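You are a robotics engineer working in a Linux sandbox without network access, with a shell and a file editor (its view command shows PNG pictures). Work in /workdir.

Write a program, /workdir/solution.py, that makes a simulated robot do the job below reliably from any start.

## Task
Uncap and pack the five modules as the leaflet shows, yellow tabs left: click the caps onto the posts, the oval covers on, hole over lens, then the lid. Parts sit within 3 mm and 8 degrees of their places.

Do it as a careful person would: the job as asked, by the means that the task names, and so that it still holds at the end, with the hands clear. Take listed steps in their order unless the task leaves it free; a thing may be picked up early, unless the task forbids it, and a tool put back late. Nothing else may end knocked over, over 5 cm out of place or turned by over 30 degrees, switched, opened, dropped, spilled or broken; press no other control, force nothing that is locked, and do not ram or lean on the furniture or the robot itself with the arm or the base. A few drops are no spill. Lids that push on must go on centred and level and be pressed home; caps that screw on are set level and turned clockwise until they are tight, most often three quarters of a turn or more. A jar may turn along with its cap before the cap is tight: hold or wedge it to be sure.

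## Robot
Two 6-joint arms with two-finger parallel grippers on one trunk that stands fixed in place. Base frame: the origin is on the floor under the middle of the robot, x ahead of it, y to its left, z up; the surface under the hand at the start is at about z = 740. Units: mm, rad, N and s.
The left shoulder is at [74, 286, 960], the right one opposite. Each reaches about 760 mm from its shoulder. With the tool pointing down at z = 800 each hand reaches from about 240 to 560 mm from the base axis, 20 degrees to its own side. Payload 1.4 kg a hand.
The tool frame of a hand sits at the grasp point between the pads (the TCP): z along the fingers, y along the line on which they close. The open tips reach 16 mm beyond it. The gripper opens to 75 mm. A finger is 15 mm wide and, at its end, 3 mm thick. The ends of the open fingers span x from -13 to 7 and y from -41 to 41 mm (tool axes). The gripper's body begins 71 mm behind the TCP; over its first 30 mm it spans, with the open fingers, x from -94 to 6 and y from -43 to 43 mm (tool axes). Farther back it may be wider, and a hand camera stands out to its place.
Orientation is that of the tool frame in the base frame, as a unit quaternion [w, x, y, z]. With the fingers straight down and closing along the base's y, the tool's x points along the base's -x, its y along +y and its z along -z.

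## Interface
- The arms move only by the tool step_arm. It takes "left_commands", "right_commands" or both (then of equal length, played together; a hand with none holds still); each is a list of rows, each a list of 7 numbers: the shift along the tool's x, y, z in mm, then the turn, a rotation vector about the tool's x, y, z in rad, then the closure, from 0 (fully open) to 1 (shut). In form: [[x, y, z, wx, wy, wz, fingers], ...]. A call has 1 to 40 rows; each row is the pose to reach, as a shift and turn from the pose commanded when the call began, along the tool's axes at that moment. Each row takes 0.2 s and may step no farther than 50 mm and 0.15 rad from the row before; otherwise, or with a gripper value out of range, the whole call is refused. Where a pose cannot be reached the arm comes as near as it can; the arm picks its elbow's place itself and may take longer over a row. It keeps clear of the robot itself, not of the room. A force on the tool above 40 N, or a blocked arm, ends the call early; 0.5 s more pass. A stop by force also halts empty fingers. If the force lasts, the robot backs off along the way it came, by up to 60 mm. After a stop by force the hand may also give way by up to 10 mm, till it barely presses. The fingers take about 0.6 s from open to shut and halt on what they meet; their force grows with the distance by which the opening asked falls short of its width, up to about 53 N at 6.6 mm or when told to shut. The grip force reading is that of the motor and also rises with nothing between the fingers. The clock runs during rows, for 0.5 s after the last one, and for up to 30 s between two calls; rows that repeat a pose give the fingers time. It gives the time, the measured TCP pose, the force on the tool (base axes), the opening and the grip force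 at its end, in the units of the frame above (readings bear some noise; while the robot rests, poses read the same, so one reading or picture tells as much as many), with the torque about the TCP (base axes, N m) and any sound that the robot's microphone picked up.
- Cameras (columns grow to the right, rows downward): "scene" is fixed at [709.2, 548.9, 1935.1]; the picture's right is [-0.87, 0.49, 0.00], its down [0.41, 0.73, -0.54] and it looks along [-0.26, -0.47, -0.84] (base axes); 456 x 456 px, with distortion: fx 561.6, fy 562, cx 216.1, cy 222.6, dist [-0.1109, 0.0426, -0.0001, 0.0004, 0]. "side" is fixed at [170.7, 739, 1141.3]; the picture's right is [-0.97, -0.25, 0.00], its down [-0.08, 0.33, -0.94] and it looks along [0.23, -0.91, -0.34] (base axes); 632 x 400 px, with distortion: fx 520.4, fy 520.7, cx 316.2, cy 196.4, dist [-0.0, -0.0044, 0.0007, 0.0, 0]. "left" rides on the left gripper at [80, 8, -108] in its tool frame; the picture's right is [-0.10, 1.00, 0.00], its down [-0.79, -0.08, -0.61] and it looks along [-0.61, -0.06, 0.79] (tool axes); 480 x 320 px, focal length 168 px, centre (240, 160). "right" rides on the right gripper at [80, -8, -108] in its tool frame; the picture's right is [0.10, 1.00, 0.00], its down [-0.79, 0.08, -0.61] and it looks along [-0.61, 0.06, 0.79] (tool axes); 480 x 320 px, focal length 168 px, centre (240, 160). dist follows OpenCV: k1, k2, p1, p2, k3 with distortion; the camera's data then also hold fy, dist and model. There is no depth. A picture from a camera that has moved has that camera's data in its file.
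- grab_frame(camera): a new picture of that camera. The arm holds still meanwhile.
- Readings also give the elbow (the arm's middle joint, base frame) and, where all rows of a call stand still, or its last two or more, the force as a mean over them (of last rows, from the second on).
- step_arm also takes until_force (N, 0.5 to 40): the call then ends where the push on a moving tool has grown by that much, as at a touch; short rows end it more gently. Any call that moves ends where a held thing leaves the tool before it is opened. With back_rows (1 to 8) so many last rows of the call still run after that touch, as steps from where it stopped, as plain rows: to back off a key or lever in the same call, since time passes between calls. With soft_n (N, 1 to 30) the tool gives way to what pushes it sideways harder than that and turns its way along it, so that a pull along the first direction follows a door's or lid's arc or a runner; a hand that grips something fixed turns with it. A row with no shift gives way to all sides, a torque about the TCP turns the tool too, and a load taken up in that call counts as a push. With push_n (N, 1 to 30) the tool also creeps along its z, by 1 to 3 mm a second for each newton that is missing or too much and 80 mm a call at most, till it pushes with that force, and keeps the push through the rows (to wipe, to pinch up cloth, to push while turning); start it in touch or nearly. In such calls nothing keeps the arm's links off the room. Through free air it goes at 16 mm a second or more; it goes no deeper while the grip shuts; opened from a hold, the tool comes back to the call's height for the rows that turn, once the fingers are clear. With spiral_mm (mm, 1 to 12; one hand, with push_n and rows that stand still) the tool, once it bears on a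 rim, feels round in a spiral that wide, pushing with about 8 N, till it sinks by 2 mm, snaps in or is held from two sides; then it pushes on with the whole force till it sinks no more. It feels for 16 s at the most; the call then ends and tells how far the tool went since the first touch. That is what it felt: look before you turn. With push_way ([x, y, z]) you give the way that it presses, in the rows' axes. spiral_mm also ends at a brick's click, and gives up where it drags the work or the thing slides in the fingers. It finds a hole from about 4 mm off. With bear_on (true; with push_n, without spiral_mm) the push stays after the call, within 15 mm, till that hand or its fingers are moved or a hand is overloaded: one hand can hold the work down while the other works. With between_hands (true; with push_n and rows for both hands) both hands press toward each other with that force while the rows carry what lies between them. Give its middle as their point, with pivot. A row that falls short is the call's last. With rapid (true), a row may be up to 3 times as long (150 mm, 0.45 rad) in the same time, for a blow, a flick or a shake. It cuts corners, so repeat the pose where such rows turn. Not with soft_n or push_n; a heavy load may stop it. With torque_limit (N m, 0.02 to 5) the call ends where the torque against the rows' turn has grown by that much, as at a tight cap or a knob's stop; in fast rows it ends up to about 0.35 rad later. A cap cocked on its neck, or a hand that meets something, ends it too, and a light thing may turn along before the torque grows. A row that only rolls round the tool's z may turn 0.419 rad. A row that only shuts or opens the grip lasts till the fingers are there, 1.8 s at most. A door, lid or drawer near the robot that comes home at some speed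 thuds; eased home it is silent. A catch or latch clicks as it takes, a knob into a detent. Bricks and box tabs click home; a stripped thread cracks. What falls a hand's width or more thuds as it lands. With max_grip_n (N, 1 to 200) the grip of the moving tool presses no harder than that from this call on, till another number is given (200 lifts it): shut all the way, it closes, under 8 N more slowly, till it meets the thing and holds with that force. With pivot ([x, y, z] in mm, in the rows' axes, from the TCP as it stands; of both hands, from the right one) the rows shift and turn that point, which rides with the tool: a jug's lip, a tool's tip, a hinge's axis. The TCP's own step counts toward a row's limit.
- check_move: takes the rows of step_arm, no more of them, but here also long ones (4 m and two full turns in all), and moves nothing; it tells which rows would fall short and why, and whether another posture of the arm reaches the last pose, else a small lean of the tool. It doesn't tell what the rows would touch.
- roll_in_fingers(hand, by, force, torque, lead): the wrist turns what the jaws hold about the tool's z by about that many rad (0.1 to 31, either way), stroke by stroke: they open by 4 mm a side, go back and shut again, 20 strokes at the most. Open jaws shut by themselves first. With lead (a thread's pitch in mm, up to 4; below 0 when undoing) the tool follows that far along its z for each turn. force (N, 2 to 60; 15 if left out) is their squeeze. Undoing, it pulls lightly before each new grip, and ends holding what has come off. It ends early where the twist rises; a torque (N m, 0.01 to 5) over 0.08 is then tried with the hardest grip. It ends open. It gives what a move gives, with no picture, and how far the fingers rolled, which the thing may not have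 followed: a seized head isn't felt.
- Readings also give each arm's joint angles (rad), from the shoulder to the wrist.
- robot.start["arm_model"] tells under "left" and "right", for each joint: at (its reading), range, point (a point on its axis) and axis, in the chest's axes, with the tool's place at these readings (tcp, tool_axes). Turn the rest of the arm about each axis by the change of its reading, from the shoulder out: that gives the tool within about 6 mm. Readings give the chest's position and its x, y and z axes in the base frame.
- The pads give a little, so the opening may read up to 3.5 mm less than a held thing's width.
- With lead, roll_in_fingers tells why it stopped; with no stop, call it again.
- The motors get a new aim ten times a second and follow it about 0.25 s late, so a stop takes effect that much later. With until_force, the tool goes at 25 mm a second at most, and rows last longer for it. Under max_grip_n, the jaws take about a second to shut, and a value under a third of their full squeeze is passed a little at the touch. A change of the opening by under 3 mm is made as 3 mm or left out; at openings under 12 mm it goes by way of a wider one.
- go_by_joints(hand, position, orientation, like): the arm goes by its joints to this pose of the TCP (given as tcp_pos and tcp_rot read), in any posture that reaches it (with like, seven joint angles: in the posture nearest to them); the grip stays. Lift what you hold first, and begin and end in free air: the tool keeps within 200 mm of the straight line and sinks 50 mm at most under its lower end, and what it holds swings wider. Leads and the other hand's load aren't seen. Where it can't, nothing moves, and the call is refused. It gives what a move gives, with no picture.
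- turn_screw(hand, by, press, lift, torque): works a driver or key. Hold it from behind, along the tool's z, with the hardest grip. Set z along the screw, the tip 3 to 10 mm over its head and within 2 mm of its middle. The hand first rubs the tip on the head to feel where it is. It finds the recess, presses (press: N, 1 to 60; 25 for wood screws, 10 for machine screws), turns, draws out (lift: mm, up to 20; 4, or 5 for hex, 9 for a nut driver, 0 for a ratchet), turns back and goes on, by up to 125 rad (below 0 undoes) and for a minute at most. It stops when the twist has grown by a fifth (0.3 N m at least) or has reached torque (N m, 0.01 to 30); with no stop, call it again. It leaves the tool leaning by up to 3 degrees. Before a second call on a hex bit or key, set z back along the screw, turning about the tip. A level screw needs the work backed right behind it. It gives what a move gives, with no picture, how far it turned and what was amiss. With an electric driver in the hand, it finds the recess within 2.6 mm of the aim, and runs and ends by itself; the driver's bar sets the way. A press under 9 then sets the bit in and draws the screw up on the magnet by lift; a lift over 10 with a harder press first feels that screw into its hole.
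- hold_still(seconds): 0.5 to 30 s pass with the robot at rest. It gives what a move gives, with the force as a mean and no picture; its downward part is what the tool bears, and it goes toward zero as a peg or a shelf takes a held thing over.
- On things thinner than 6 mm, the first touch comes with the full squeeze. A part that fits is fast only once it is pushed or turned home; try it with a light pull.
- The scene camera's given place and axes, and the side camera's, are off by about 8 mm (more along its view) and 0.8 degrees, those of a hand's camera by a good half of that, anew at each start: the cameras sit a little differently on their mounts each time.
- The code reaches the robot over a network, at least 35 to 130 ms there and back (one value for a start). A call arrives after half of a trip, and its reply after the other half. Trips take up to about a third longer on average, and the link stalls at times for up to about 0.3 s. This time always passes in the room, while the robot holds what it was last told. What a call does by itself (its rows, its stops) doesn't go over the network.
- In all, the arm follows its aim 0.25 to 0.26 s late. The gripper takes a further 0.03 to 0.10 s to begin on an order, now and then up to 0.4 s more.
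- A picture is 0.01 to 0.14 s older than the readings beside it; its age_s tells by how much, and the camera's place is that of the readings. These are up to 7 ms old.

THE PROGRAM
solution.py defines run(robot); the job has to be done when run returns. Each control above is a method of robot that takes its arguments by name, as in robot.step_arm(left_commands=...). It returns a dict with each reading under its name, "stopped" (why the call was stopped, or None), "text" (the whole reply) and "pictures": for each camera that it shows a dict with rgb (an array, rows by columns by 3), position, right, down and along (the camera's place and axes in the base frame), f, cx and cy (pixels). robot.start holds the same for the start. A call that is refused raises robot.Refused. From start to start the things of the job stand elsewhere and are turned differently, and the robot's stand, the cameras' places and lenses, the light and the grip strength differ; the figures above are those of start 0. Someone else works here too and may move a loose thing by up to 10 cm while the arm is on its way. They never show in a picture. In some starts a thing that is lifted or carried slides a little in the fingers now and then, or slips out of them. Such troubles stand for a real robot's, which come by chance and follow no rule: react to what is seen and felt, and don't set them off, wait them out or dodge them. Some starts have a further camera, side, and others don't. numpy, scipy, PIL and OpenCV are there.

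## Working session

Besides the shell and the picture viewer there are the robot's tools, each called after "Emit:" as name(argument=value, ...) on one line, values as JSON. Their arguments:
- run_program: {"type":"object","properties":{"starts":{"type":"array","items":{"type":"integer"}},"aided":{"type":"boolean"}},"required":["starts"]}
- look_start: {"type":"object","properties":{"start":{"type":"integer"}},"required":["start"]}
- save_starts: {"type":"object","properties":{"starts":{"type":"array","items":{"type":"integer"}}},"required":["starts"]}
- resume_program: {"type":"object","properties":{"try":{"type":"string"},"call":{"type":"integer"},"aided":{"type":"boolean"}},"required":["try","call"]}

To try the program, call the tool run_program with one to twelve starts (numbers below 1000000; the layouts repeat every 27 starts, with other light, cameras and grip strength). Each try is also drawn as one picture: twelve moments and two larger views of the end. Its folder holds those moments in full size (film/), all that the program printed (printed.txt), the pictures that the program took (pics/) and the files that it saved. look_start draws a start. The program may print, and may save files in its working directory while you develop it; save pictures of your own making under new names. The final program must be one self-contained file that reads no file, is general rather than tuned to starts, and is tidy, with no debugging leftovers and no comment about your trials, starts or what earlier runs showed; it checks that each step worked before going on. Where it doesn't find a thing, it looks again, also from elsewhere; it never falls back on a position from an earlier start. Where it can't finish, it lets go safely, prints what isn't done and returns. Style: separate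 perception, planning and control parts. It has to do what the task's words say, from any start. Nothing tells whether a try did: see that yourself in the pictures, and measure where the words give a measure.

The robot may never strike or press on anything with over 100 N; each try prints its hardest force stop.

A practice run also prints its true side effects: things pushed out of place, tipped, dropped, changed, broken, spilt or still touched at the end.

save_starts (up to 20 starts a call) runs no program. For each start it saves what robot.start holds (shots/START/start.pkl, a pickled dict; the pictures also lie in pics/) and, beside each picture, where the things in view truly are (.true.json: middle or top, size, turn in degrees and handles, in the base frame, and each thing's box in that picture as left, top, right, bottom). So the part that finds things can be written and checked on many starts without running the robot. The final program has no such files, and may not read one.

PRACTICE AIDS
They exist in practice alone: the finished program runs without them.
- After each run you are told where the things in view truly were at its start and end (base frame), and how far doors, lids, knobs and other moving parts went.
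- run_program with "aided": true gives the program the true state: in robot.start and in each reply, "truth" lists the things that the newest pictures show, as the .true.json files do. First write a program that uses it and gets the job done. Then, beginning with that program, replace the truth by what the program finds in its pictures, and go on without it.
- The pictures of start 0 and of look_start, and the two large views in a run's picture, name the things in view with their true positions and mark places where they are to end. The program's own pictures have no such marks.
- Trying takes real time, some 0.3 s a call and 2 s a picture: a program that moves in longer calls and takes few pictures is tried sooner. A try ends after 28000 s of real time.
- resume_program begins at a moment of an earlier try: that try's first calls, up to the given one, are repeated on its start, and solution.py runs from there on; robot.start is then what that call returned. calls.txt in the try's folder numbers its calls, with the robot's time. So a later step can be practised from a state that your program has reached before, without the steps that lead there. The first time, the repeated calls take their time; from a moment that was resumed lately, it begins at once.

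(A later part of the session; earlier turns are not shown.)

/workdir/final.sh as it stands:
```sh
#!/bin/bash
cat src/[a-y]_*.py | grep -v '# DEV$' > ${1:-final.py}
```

Emit:
run_program(starts=[2091,2093,2095,2097,2099,2101], aided=true)

```text
start 2091: the program ran to its end; ended at 1912 s after 1172 calls; force stops 0; side effects: none; picture: runs/070_start2091/film.png
truly, at the start (base frame, mm): blister strip middle [307.0, -263.0, 746.0], turned 77.0 degrees; sample module middle [432.0, 474.0, 758.0], turned -41.0 degrees; sample module middle [454.0, 372.0, 758.0], turned -136.0 degrees; sample module middle [385.0, 408.0, 758.0], turned 34.0 degrees; sample module middle [314.0, 443.0, 758.0], turned -96.0 degrees; sample module middle [337.0, 338.0, 758.0], turned 84.0 degrees; round transport cap middle [432.0, 474.0, 765.0], turned -41.0 degrees; oval face cover middle [479.0, -121.0, 753.0], turned -133.0 degrees; round transport cap middle [454.0, 372.0, 765.0], turned -136.0 degrees; oval face cover middle [453.0, -255.0, 753.0], turned 12.0 degrees; round transport cap middle [385.0, 408.0, 765.0], turned 34.0 degrees; oval face cover middle [514.0, -223.0, 753.0], turned -89.0 degrees; round transport cap middle [314.0, 443.0, 765.0], turned -96.0 degrees; oval face cover middle [414.0, -371.0, 745.0], turned 79.0 degrees; round transport cap middle [337.0, 338.0, 765.0], turned 84.0 degrees; oval face cover middle [505.0, -385.0, 745.0], turned 165.0 degrees
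truly, at the end (base frame, mm): blister strip middle [395.0, 79.0, 756.0], turned 90.0 degrees; sample module middle [393.0, 12.0, 761.0], turned -91.0 degrees; sample module middle [396.0, 113.0, 761.0], turned -92.0 degrees; sample module middle [394.0, 79.0, 761.0], turned -93.0 degrees; sample module middle [394.0, 46.0, 761.0], turned -88.0 degrees; sample module middle [394.0, 147.0, 761.0], turned -91.0 degrees; round transport cap middle [470.0, -10.0, 767.0], turned 35.0 degrees; oval face cover middle [393.0, 12.0, 768.0], turned -90.0 degrees; round transport cap middle [470.0, 80.0, 767.0], turned 105.0 degrees; oval face cover middle [396.0, 113.0, 768.0], turned -90.0 degrees; round transport cap middle [470.0, 125.0, 767.0], turned 118.0 degrees; oval face cover middle [394.0, 79.0, 768.0], turned -93.0 degrees; round transport cap middle [470.0, 170.0, 767.0], turned -62.0 degrees; oval face cover middle [394.0, 147.0, 768.0], turned -90.0 degrees; round transport cap middle [470.0, 35.0, 767.0], turned -47.0 degrees; oval face cover middle [394.0, 46.0, 768.0], turned -88.0 degrees
All five modules are packed.
calls 1172 cpu 121

start 2093: the program ran to its end; ended at 2113 s after 1244 calls; force stops 0; side effects: none; picture: runs/070_start2093/film.png
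truly, at the start (base frame, mm): blister strip middle [300.0, -312.0, 746.0], turned -93.0 degrees; sample module middle [406.0, 343.0, 758.0], turned -43.0 degrees; sample module middle [425.0, 239.0, 758.0], turned -138.0 degrees; sample module middle [357.0, 278.0, 758.0], turned 32.0 degrees; sample module middle [287.0, 316.0, 758.0], turned -98.0 degrees; sample module middle [306.0, 211.0, 758.0], turned 82.0 degrees; round transport cap middle [406.0, 343.0, 765.0], turned -43.0 degrees; oval face cover middle [591.0, -197.0, 745.0], turned 134.0 degrees; round transport cap middle [425.0, 239.0, 765.0], turned -138.0 degrees; oval face cover middle [403.0, -241.0, 753.0], turned -69.0 degrees; round transport cap middle [357.0, 278.0, 765.0], turned 32.0 degrees; oval face cover middle [464.0, -271.0, 753.0], turned 78.0 degrees; round transport cap middle [287.0, 316.0, 765.0], turned -98.0 degrees; oval face cover middle [332.0, -374.0, 745.0], turned -90.0 degrees; round transport cap middle [306.0, 211.0, 765.0], turned 82.0 degrees; oval face cover middle [571.0, -402.0, 745.0], turned 178.0 degrees
truly, at the end (base frame, mm): blister strip middle [345.0, -20.0, 756.0], turned -90.0 degrees; sample module middle [344.0, 47.0, 761.0], turned -90.0 degrees; sample module middle [345.0, -19.0, 761.0], turned -89.0 degrees; sample module middle [344.0, -54.0, 761.0], turned -88.0 degrees; sample module middle [344.0, 14.0, 761.0], turned -89.0 degrees; sample module middle [344.0, -88.0, 761.0], turned -91.0 degrees; round transport cap middle [420.0, -110.0, 767.0], turned -179.0 degrees; oval face cover middle [344.0, 47.0, 768.0], turned -91.0 degrees; round transport cap middle [420.0, 25.0, 767.0], turned 88.0 degrees; oval face cover middle [344.0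, -88.0, 768.0], turned -92.0 degrees; round transport cap middle [420.0, -20.0, 767.0], turned -115.0 degrees; oval face cover middle [345.0, 14.0, 768.0], turned -92.0 degrees; round transport cap middle [420.0, -65.0, 767.0], turned -41.0 degrees; oval face cover middle [344.0, -54.0, 768.0], turned -90.0 degrees; round transport cap middle [420.0, 70.0, 767.0], turned 16.0 degrees; oval face cover middle [345.0, -19.0, 768.0], turned -90.0 degrees
All five modules are packed.
calls 1244 cpu 146

start 2095: the program ran to its end; ended at 2101 s after 1216 calls; force stops 0; side effects: none; picture: runs/070_start2095/film.png
truly, at the start (base frame, mm): blister strip middle [353.0, -276.0, 746.0], turned -91.0 degrees; sample module middle [410.0, 358.0, 758.0], turned -59.0 degrees; sample module middle [398.0, 254.0, 758.0], turned -154.0 degrees; sample module middle [344.0, 310.0, 758.0], turned 16.0 degrees; sample module middle [288.0, 366.0, 758.0], turned -114.0 degrees; sample module middle [276.0, 260.0, 758.0], turned 66.0 degrees; round transport cap middle [410.0, 358.0, 765.0], turned -59.0 degrees; oval face cover middle [535.0, -159.0, 745.0], turned 38.0 degrees; round transport cap middle [398.0, 254.0, 765.0], turned -154.0 degrees; oval face cover middle [450.0, -230.0, 753.0], turned 156.0 degrees; round transport cap middle [344.0, 310.0, 765.0], turned 16.0 degrees; oval face cover middle [494.0, -269.0, 753.0], turned -72.0 degrees; round transport cap middle [288.0, 366.0, 765.0], turned -114.0 degrees; oval face cover middle [518.0, -386.0, 753.0], turned 16.0 degrees; round transport cap middle [276.0, 260.0, 765.0], turned 66.0 degrees; oval face cover middle [598.0, -400.0, 745.0], turned -32.0 degrees
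truly, at the end (base frame, mm): blister strip middle [395.0, -19.0, 756.0], turned -90.0 degrees; sample module middle [395.0, -54.0, 761.0], turned -91.0 degrees; sample module middle [395.0, -21.0, 761.0], turned -90.0 degrees; sample module middle [394.0, 47.0, 761.0], turned -90.0 degrees; sample module middle [394.0, 13.0, 761.0], turned -88.0 degrees; sample module middle [395.0, -88.0, 761.0], turned -90.0 degrees; round transport cap middle [470.0, -20.0, 767.0], turned 153.0 degrees; oval face cover middle [395.0, -88.0, 768.0], turned -89.0 degrees; round transport cap middle [470.0, 70.0, 767.0], turned 101.0 degrees; oval face cover middle [394.0, 13.0, 768.0], turned -89.0 degrees; round transport cap middle [470.0, -65.0, 767.0], turned -32.0 degrees; oval face cover middle [395.0, -54.0, 768.0], turned -90.0 degrees; round transport cap middle [470.0, -110.0, 767.0], turned 113.0 degrees; oval face cover middle [395.0, -21.0, 768.0], turned -90.0 degrees; round transport cap middle [470.0, 25.0, 767.0], turned -69.0 degrees; oval face cover middle [395.0, 47.0, 768.0], turned -91.0 degrees
All five modules are packed.
calls 1216 cpu 146

start 2097: the program ran to its end; ended at 2118 s after 1210 calls; force stops 0; side effects: none; picture: runs/070_start2097/film.png
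truly, at the start (base frame, mm): blister strip middle [354.0, -297.0, 746.0], turned -83.0 degrees; sample module middle [530.0, 254.0, 758.0], turned -84.0 degrees; sample module middle [476.0, 164.0, 758.0], turned -179.0 degrees; sample module middle [450.0, 238.0, 758.0], turned -9.0 degrees; sample module middle [423.0, 313.0, 758.0], turned -139.0 degrees; sample module middle [368.0, 221.0, 758.0], turned 41.0 degrees; round transport cap middle [530.0, 254.0, 765.0], turned -84.0 degrees; oval face cover middle [566.0, -296.0, 745.0], turned 77.0 degrees; round transport cap middle [476.0, 164.0, 765.0], turned -179.0 degrees; oval face cover middle [460.0, -324.0, 753.0], turned -105.0 degrees; round transport cap middle [450.0, 238.0, 765.0], turned -9.0 degrees; oval face cover middle [608.0, -436.0, 745.0], turned 42.0 degrees; round transport cap middle [423.0, 313.0, 765.0], turned -139.0 degrees; oval face cover middle [597.0, -490.0, 745.0], turned -90.0 degrees; round transport cap middle [368.0, 221.0, 765.0], turned 41.0 degrees; oval face cover middle [504.0, -496.0, 745.0], turned 23.0 degrees
truly, at the end (base frame, mm): blister strip middle [395.0, -70.0, 756.0], turned -90.0 degrees; sample module middle [395.0, -136.0, 761.0], turned -92.0 degrees; sample module middle [394.0, -104.0, 761.0], turned -90.0 degrees; sample module middle [393.0, -70.0, 761.0], turned -90.0 degrees; sample module middle [394.0, -2.0, 761.0], turned -93.0 degrees; sample module middle [395.0, -36.0, 761.0], turned -90.0 degrees; round transport cap middle [470.0, -25.0, 767.0], turned -75.0 degrees; oval face cover middle [395.0, -136.0, 768.0], turned -92.0 degrees; round transport cap middle [470.0, -160.0, 767.0], turned 166.0 degrees; oval face cover middle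 [394.0, -104.0, 768.0], turned -90.0 degrees; round transport cap middle [470.0, -115.0, 767.0], turned 32.0 degrees; oval face cover middle [395.0, -36.0, 768.0], turned -90.0 degrees; round transport cap middle [470.0, 20.0, 767.0], turned 90.0 degrees; oval face cover middle [394.0, -2.0, 768.0], turned -92.0 degrees; round transport cap middle [470.0, -70.0, 767.0], turned 106.0 degrees; oval face cover middle [393.0, -70.0, 768.0], turned -90.0 degrees
All five modules are packed.
calls 1210 cpu 149

start 2099: the program ran to its end; ended at 2158 s after 1256 calls; force stops 0; side effects: none; picture: runs/070_start2099/film.png
truly, at the start (base frame, mm): blister strip middle [349.0, -251.0, 746.0], turned -89.0 degrees; sample module middle [491.0, 384.0, 758.0], turned -67.0 degrees; sample module middle [465.0, 282.0, 758.0], turned -162.0 degrees; sample module middle [419.0, 345.0, 758.0], turned 8.0 degrees; sample module middle [371.0, 408.0, 758.0], turned -122.0 degrees; sample module middle [345.0, 304.0, 758.0], turned 58.0 degrees; round transport cap middle [491.0, 384.0, 765.0], turned -67.0 degrees; oval face cover middle [601.0, -120.0, 745.0], turned 50.0 degrees; round transport cap middle [465.0, 282.0, 765.0], turned -162.0 degrees; oval face cover middle [528.0, -101.0, 745.0], turned 43.0 degrees; round transport cap middle [419.0, 345.0, 765.0], turned 8.0 degrees; oval face cover middle [477.0, -283.0, 753.0], turned -142.0 degrees; round transport cap middle [371.0, 408.0, 765.0], turned -122.0 degrees; oval face cover middle [420.0, -318.0, 753.0], turned 137.0 degrees; round transport cap middle [345.0, 304.0, 765.0], turned 58.0 degrees; oval face cover middle [710.0, -252.0, 745.0], turned -9.0 degrees
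truly, at the end (base frame, mm): blister strip middle [396.0, 30.0, 756.0], turned -90.0 degrees; sample module middle [394.0, -4.0, 761.0], turned -93.0 degrees; sample module middle [397.0, 30.0, 761.0], turned -91.0 degrees; sample module middle [394.0, 64.0, 761.0], turned -89.0 degrees; sample module middle [395.0, 97.0, 761.0], turned -90.0 degrees; sample module middle [395.0, -37.0, 761.0], turned -91.0 degrees; round transport cap middle [470.0, -60.0, 767.0], turned 150.0 degrees; oval face cover middle [394.0, 64.0, 768.0], turned -89.0 degrees; round transport cap middle [470.0, -15.0, 767.0], turned 51.0 degrees; oval face cover middle [394.0, -4.0, 768.0], turned -94.0 degrees; round transport cap middle [470.0, 30.0, 767.0], turned -135.0 degrees; oval face cover middle [395.0, -37.0, 768.0], turned -90.0 degrees; round transport cap middle [470.0, 120.0, 767.0], turned -89.0 degrees; oval face cover middle [395.0, 97.0, 768.0], turned -90.0 degrees; round transport cap middle [470.0, 75.0, 767.0], turned 123.0 degrees; oval face cover middle [397.0, 30.0, 768.0], turned -89.0 degrees
All five modules are packed.
calls 1256 cpu 141

start 2101: the program ran to its end; ended at 2113 s after 1265 calls; force stops 0; side effects: none; picture: runs/070_start2101/film.png
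truly, at the start (base frame, mm): blister strip middle [319.0, -33.0, 746.0], turned 85.0 degrees; sample module middle [482.0, 339.0, 758.0], turned -67.0 degrees; sample module middle [457.0, 237.0, 758.0], turned -162.0 degrees; sample module middle [411.0, 300.0, 758.0], turned 8.0 degrees; sample module middle [363.0, 363.0, 758.0], turned -122.0 degrees; sample module middle [337.0, 259.0, 758.0], turned 58.0 degrees; round transport cap middle [482.0, 339.0, 765.0], turned -67.0 degrees; oval face cover middle [564.0, -163.0, 745.0], turned -27.0 degrees; round transport cap middle [457.0, 237.0, 765.0], turned -162.0 degrees; oval face cover middle [478.0, -244.0, 753.0], turned -82.0 degrees; round transport cap middle [411.0, 300.0, 765.0], turned 8.0 degrees; oval face cover middle [547.0, -286.0, 753.0], turned 116.0 degrees; round transport cap middle [363.0, 363.0, 765.0], turned -122.0 degrees; oval face cover middle [482.0, -317.0, 753.0], turned -27.0 degrees; round transport cap middle [337.0, 259.0, 765.0], turned 58.0 degrees; oval face cover middle [502.0, -400.0, 753.0], turned -149.0 degrees
truly, at the end (base frame, mm): blister strip middle [446.0, -19.0, 756.0], turned 90.0 degrees; sample module middle [446.0, 48.0, 761.0], turned -89.0 degrees; sample module middle [444.0, 13.0, 761.0], turned -88.0 degrees; sample module middle [444.0, -87.0, 761.0], turned -89.0 degrees; sample module middle [444.0, -54.0, 761.0], turned -93.0 degrees; sample module middle [444.0, -18.0, 761.0], turned -92.0 degrees; round transport cap middle [520.0, 70.0, 767.0], turned 172.0 degrees; oval face cover middle [445.0, 13.0, 768.0], turned -86.0 degrees; round transport cap middle [520.0, -65.0, 767.0], turned -149.0 degrees; oval face cover middle [445.0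, -18.0, 768.0], turned -91.0 degrees; round transport cap middle [520.0, 25.0, 767.0], turned 76.0 degrees; oval face cover middle [446.0, 48.0, 768.0], turned -89.0 degrees; round transport cap middle [520.0, -20.0, 767.0], turned -52.0 degrees; oval face cover middle [444.0, -87.0, 768.0], turned -89.0 degrees; round transport cap middle [520.0, -110.0, 767.0], turned -1.0 degrees; oval face cover middle [444.0, -54.0, 768.0], turned -90.0 degrees
All five modules are packed.
calls 1265 cpu 150
```

```bash
cd /workdir; for d in runs/070_*; do echo == $d; grep -h "TROUBLE\|CRASH\|left behind" $d/dev.txt | cut -c1-140; grep -c TURNED $d/dev.txt; grep -h parted $d/dev.txt | awk '{printf "%s ", $2}'; echo; done; cp -r src src_bak16; ./final.sh solution.py; grep -n "dbg\|checkpoint\|DEV\|show(self\|pickle\|open(" solution.py; wc solution.py; sed -n 1,24p solution.py
```

```text
== runs/070_start2091
3
48.8 48.5 52.7 49.0 50.2 
== runs/070_start2093
5
56.2 52.4 48.0 50.5 47.8 
== runs/070_start2095
TROUBLE there is no free spot for the cap
5
57.6 57.2 57.9 48.6 47.2 
== runs/070_start2097
4
58.0 50.0 56.1 50.3 56.1 
== runs/070_start2099
4
53.4 48.9 57.3 47.6 47.7 
== runs/070_start2101
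TROUBLE the cover is not where it was
3
46.1 53.7 55.2 48.2 48.0 
  3259  20132 170754 solution.py
"""Uncap five camera modules and pack them in a blister, as the leaflet shows.

The file has five parts: geometry, the shapes of the things, perception, planning and
control. Lengths are in mm and angles in rad; a pose is a 4 x 4 matrix in the base frame.
"""
import collections
import contextlib
import functools
import itertools

import cv2
import numpy as np
from scipy.optimize import linprog
from scipy.spatial.transform import Rotation

# ======================================================================================
# Geometry
# ======================================================================================

DEG = np.pi / 180
UP = np.array([0.0, 0.0, 1.0])
FINGERS_DOWN = np.diag([-1.0, 1.0, -1.0])
```

```bash
cd /workdir; grep -n -B28 -A14 "no free spot" runs/070_start2095/dev.txt | grep -v "plate\|checkpoint" | cut -c1-170
```

```text
326-    taker sees [ -1.53  -0.48   0.98  -0.14   0.   172.32] [0.26 0.2  2.84]
327-    taker sees [ -1.38  -0.66   1.92  -0.17   0.02 173.15] [0.18 0.24 2.58]
328-    touch: gap 1.6 holder moved [-2.03  0.08  0.3 ] [-3.5 -5.7  1.2] [0.  3.3 2.4]
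329-    taker sees [ -0.41  -0.32   0.3   -0.16   0.02 171.74] [0.17 0.12 0.3 ]
330-    closed 23.8 expected 24.8
331-    push 6 [0.5 0.6 2. ] [339.82  28.81 875.73] 24.1
332-   # 488 step_arm None ['heard: pop']
333-    push 11 [0.6 0.3 0. ] [340.86  33.14 877.46] 24.1
334-    parted 47.2
336-    in hand False 0.89 [ 0.23 -0.04 -0.65] [-0.03 -1.24  0.  ]
337-    492 held cap [338.8  60.1 883.1] yaw -9 err [-0.3  2.4  2.1] yaw -0.0 
338-  deliver cap 1 cost 0.4 False
339-    in hand True 0.00 [-0.45  0.36 -4.95] [-0.11  4.07  0.  ]
340-    497 held cap [ 312.3 -120.2  769.6] yaw -140 err [2.  4.5 7.9] yaw -0.0 
341-    stands [-1.11  0.54  7.78]
342-    in hand False 0.71 [-0.04  0.03 -0.06] [-0.01  0.55 -0.  ]
343-    504 held cap [273.  -39.2 764.5] yaw -100 err [-0.   7.7  7.9] yaw -0.0 
344-    stands [-1.58  0.35  8.19]
347-    in hand False 0.69 [-0.03  0.04  0.07] [-0.02  0.65  0.  ]
348-    511 held cap [273.7  21.7 766.3] yaw -100 err [0.6 7.6 7.7] yaw 0.0 
349-    stands [-1.54  0.13  8.04]
350-    in hand False 0.59 [-0.01  0.03  0.25] [-0.02  0.82  0.  ]
351-    519 held cap [273.8 159.8 767.3] yaw 60 err [-1.2 -2.1  7.7] yaw -0.0 
352-    stands [-2.21  0.6   8.08]
353-
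354:TROUBLE there is no free spot for the cap
358-    in hand False 0.70 [-0.03 -0.04 -0.07] [0.02 0.95 0.  ]
359-    527 held cap [352.5 160.6 766.3] yaw 19 err [-3.4 -0.4  7.7] yaw 0.0 
360-    stands [-2.25  0.64  7.23]
363-    in hand False 0.73 [-0.03 -0.06  0.07] [ 0.07  1.41 -0.  ]
364-    535 held cap [274.3  81.5 766.1] yaw -100 err [1.3 7.3 7.5] yaw 0.0 
365-    stands [-0.75  0.45  7.66]
367-    in hand False 0.73 [-0.01  0.01  0.13] [0.01 0.68 0.  ]
368-    543 held cap [411.4 161.1 766.1] yaw 20 err [-3.5 -1.9  6.5] yaw -0.0 
```

```bash
cd /workdir; sed -n 368,425p runs/070_start2095/dev.txt | grep -v "plate\|checkpoint" | cut -c1-150; grep -h "in hand True" -A1 runs/0{66,68,69,70}_*/dev.txt | grep -v "^--" | paste - - | cut -c1-190 | awk '{$1=$1};1' | head -30
```

```text
    543 held cap [411.4 161.1 766.1] yaw 20 err [-3.5 -1.9  6.5] yaw -0.0 
    stands [-1.44  0.45  6.13]
    548 recognise cap [418.  161.7 742. ] yaw 20 err [ 1.  -0.3  1.4] yaw 0.0 
    closed 13.3 expected 14.5
    stands [ 0.77  0.91 -0.6 ]
    575 recognise module [495.2 160.2 740.6] yaw -2 err [ 1.2 -1.9  0.6] yaw -0.3 front 1.00
  plan cap left cost 0.6 final True lean 22 askew -0 open 36.8 [468.17 -66.22 761.7 ]
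    578 recognise cap [417.7 162.4 741.9] yaw 20 err [0.7 0.4 1.3] yaw 0.0 
    580 sight cap [418.1 161.6 742.2] yaw 20 err [ 1.2 -0.4  1.6] yaw 0.0 
    582 sight cap [417.8 161.6 741.7] yaw 20 err [ 0.8 -0.4  1.1] yaw 0.0 
    hovering [-0.52  0.24 15.16]
    arrived [-0.1  -0.22  0.41] [1.3 0.5 1.6]
    settled [-0.1  -0.22  0.41]
    closed 24.8 expected 24.8
    in hand False 0.90 [-0.43  0.03 -0.56] [ 0.65  0.16 -0.  ]
    586 held cap [416.5 162.7 763.4] yaw 20 err [ 1.6 -0.4  1.8] yaw 0.0 
  deliver cap 1 cost 0.2 True
    in hand False 0.86 [-0.01  0.02 -0.03] [ 0.14 -0.42  0.  ]
    588 held cap [466.5 -65.7 785.7] yaw -46 err [-1.5 -0.7  0.1] yaw 0.0 
    in hand False 0.80 [0.02 0.05 0.03] [ 0.08 -0.54 -0.  ]
    590 held cap [467.3 -66.5 774.5] yaw -46 err [-1.7 -0.5 -0.1] yaw -0.0 
    in hand False 0.86 [-0.02  0.01 -0.05] [0.16 0.15 0.  ]
    595 held cap [468.4 -67.1 775.5] yaw -46 err [-1.6 -1.1  0.9] yaw 0.0 
    in hand False 0.94 [0.02 0.02 0.04] [ 0.09 -0.31  0.  ]
    597 held cap [467.2 -66.  770.8] yaw -46 err [-1.9 -1.1  0.2] yaw 0.0 
    DIP cap [0. 0.] calls 10 [-0.8 -0.6 -0.2  0.6 -0.2 -0. ] -0.0 
    push 8 [-4.4  3.  10.4] [465.12 -63.78 777.71] 24.8
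   # 600 step_arm None ['heard: snap']
    push 14 [-4.1  3.  15.6] [464.16 -63.15 775.49] 24.5
    in hand False 1.00 [-0.19 -0.01 -0.46] [-0.02  0.24 -0.  ]
    602 held cap [467.9 -66.3 761.3] yaw -46 err [-2.1 -1.3 -0.3] yaw 0.0 
    DOWN cap [-0.1 -0.3 -0.4  0.   0.4 -0.1] -0.3 1
    608 inspect True 750.0 blister [393.8 -20.3 750. ] yaw 89 err [-1.2 -0.3 -0. ] yaw -1.3 
  plan module left cost 0.7 final True lean 0 askew 0 open 26.0 [394.54  13.31 750.98]
    613 recognise module [312.4 119.6 741.4] yaw 140 err [0.4 1.6 1.4] yaw 0.4 front 1.00
    615 sight module [312.2 119.9 741.5] yaw 140 err [0.2 1.9 1.5] yaw -0.3 front 1.00
    617 sight module [312.3 119.8 741.8] yaw 140 err [0.2 1.8 1.8] yaw 0.4 front 1.00
    hovering [-1.38  0.37 12.25]
    arrived [-1.59  0.65 -0.97] [-0.2 -1.2  0.9]
    settled [-0.67  0.25 -0.68]
    closed 13.3 expected 14.1
    in hand False 0.79 [ 0.05  0.04 -0.16] [-0.16  0.03 -0.01]
    623 held module [310.7 121.6 763.3] yaw 139 err [0.6 1.6 2.3] yaw -0.7 front 1.00
in hand True 0.45 [-3.88 0.16 -0. ] [-2.71 -2.27 0. ] 502 held cap [356.9 0.9 766.5] yaw -100 err [-1.8 -0.9 2.9] yaw 0.0
in hand True 0.00 [-4.36 -0.06 -1.23] [ 0.56 -1.2 0. ] 242 held capped module [528.7 366.4 775.3] yaw 0 err [-1.6 1.3 2.3] yaw 0.0
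in hand True 0.00 [-4.5 -0.04 -1.34] [ 0.12 0.51 -1.1 ] 1015 held cover [ 317.8 -241.7 765.3] yaw -61 err [0.8 0.2 1.5] yaw 0.1 front 4.97
in hand True 0.00 [-2.88 -0.1 -1.51] [ 9.57 2.4 -0.83] 987 held cover [ 694.8 -410.5 763.1] yaw 45 err [ 2.6 1.1 -0.8] yaw -16.1 front 4.41
in hand True 0.00 [-0.96 0.18 -2.81] [-0.09 1.47 -0. ] 189 held cap [358.2 -76.8 767.6] yaw -139 err [ 0.1 -1.9 4. ] yaw -0.0
in hand True 0.00 [-7.22 -0.02 -1.69] [ 2.34 0.14 -0. ] 378 held cap [419.2 -41.3 768.7] yaw -120 err [-1. -1.2 3.1] yaw -0.0
in hand True 0.00 [-1.89 -0.07 -2.64] [0.57 1.77 0. ] 613 held cap [535.2 180.2 768. ] yaw 80 err [-1.7 3.3 1.4] yaw -0.0
in hand True 0.00 [-2.92 -0.48 -4.01] [-0.02 -3.9 0.9 ] 859 held cover [ 570.9 -402.3 766.6] yaw 180 err [ 2.3 -0.3 -0.2] yaw 2.9 front 4.12
in hand True 0.00 [-0.45 0.36 -4.95] [-0.11 4.07 0. ] 497 held cap [ 312.3 -120.2 769.6] yaw -140 err [2. 4.5 7.9] yaw -0.0
in hand True 0.00 [-2.53 -0.04 -2. ] [0.08 0.05 0.78] 1047 held cover [534. -98.9 762.9] yaw -80 err [-1.9 -1.9 -0.9] yaw -1.6 front 7.66
```

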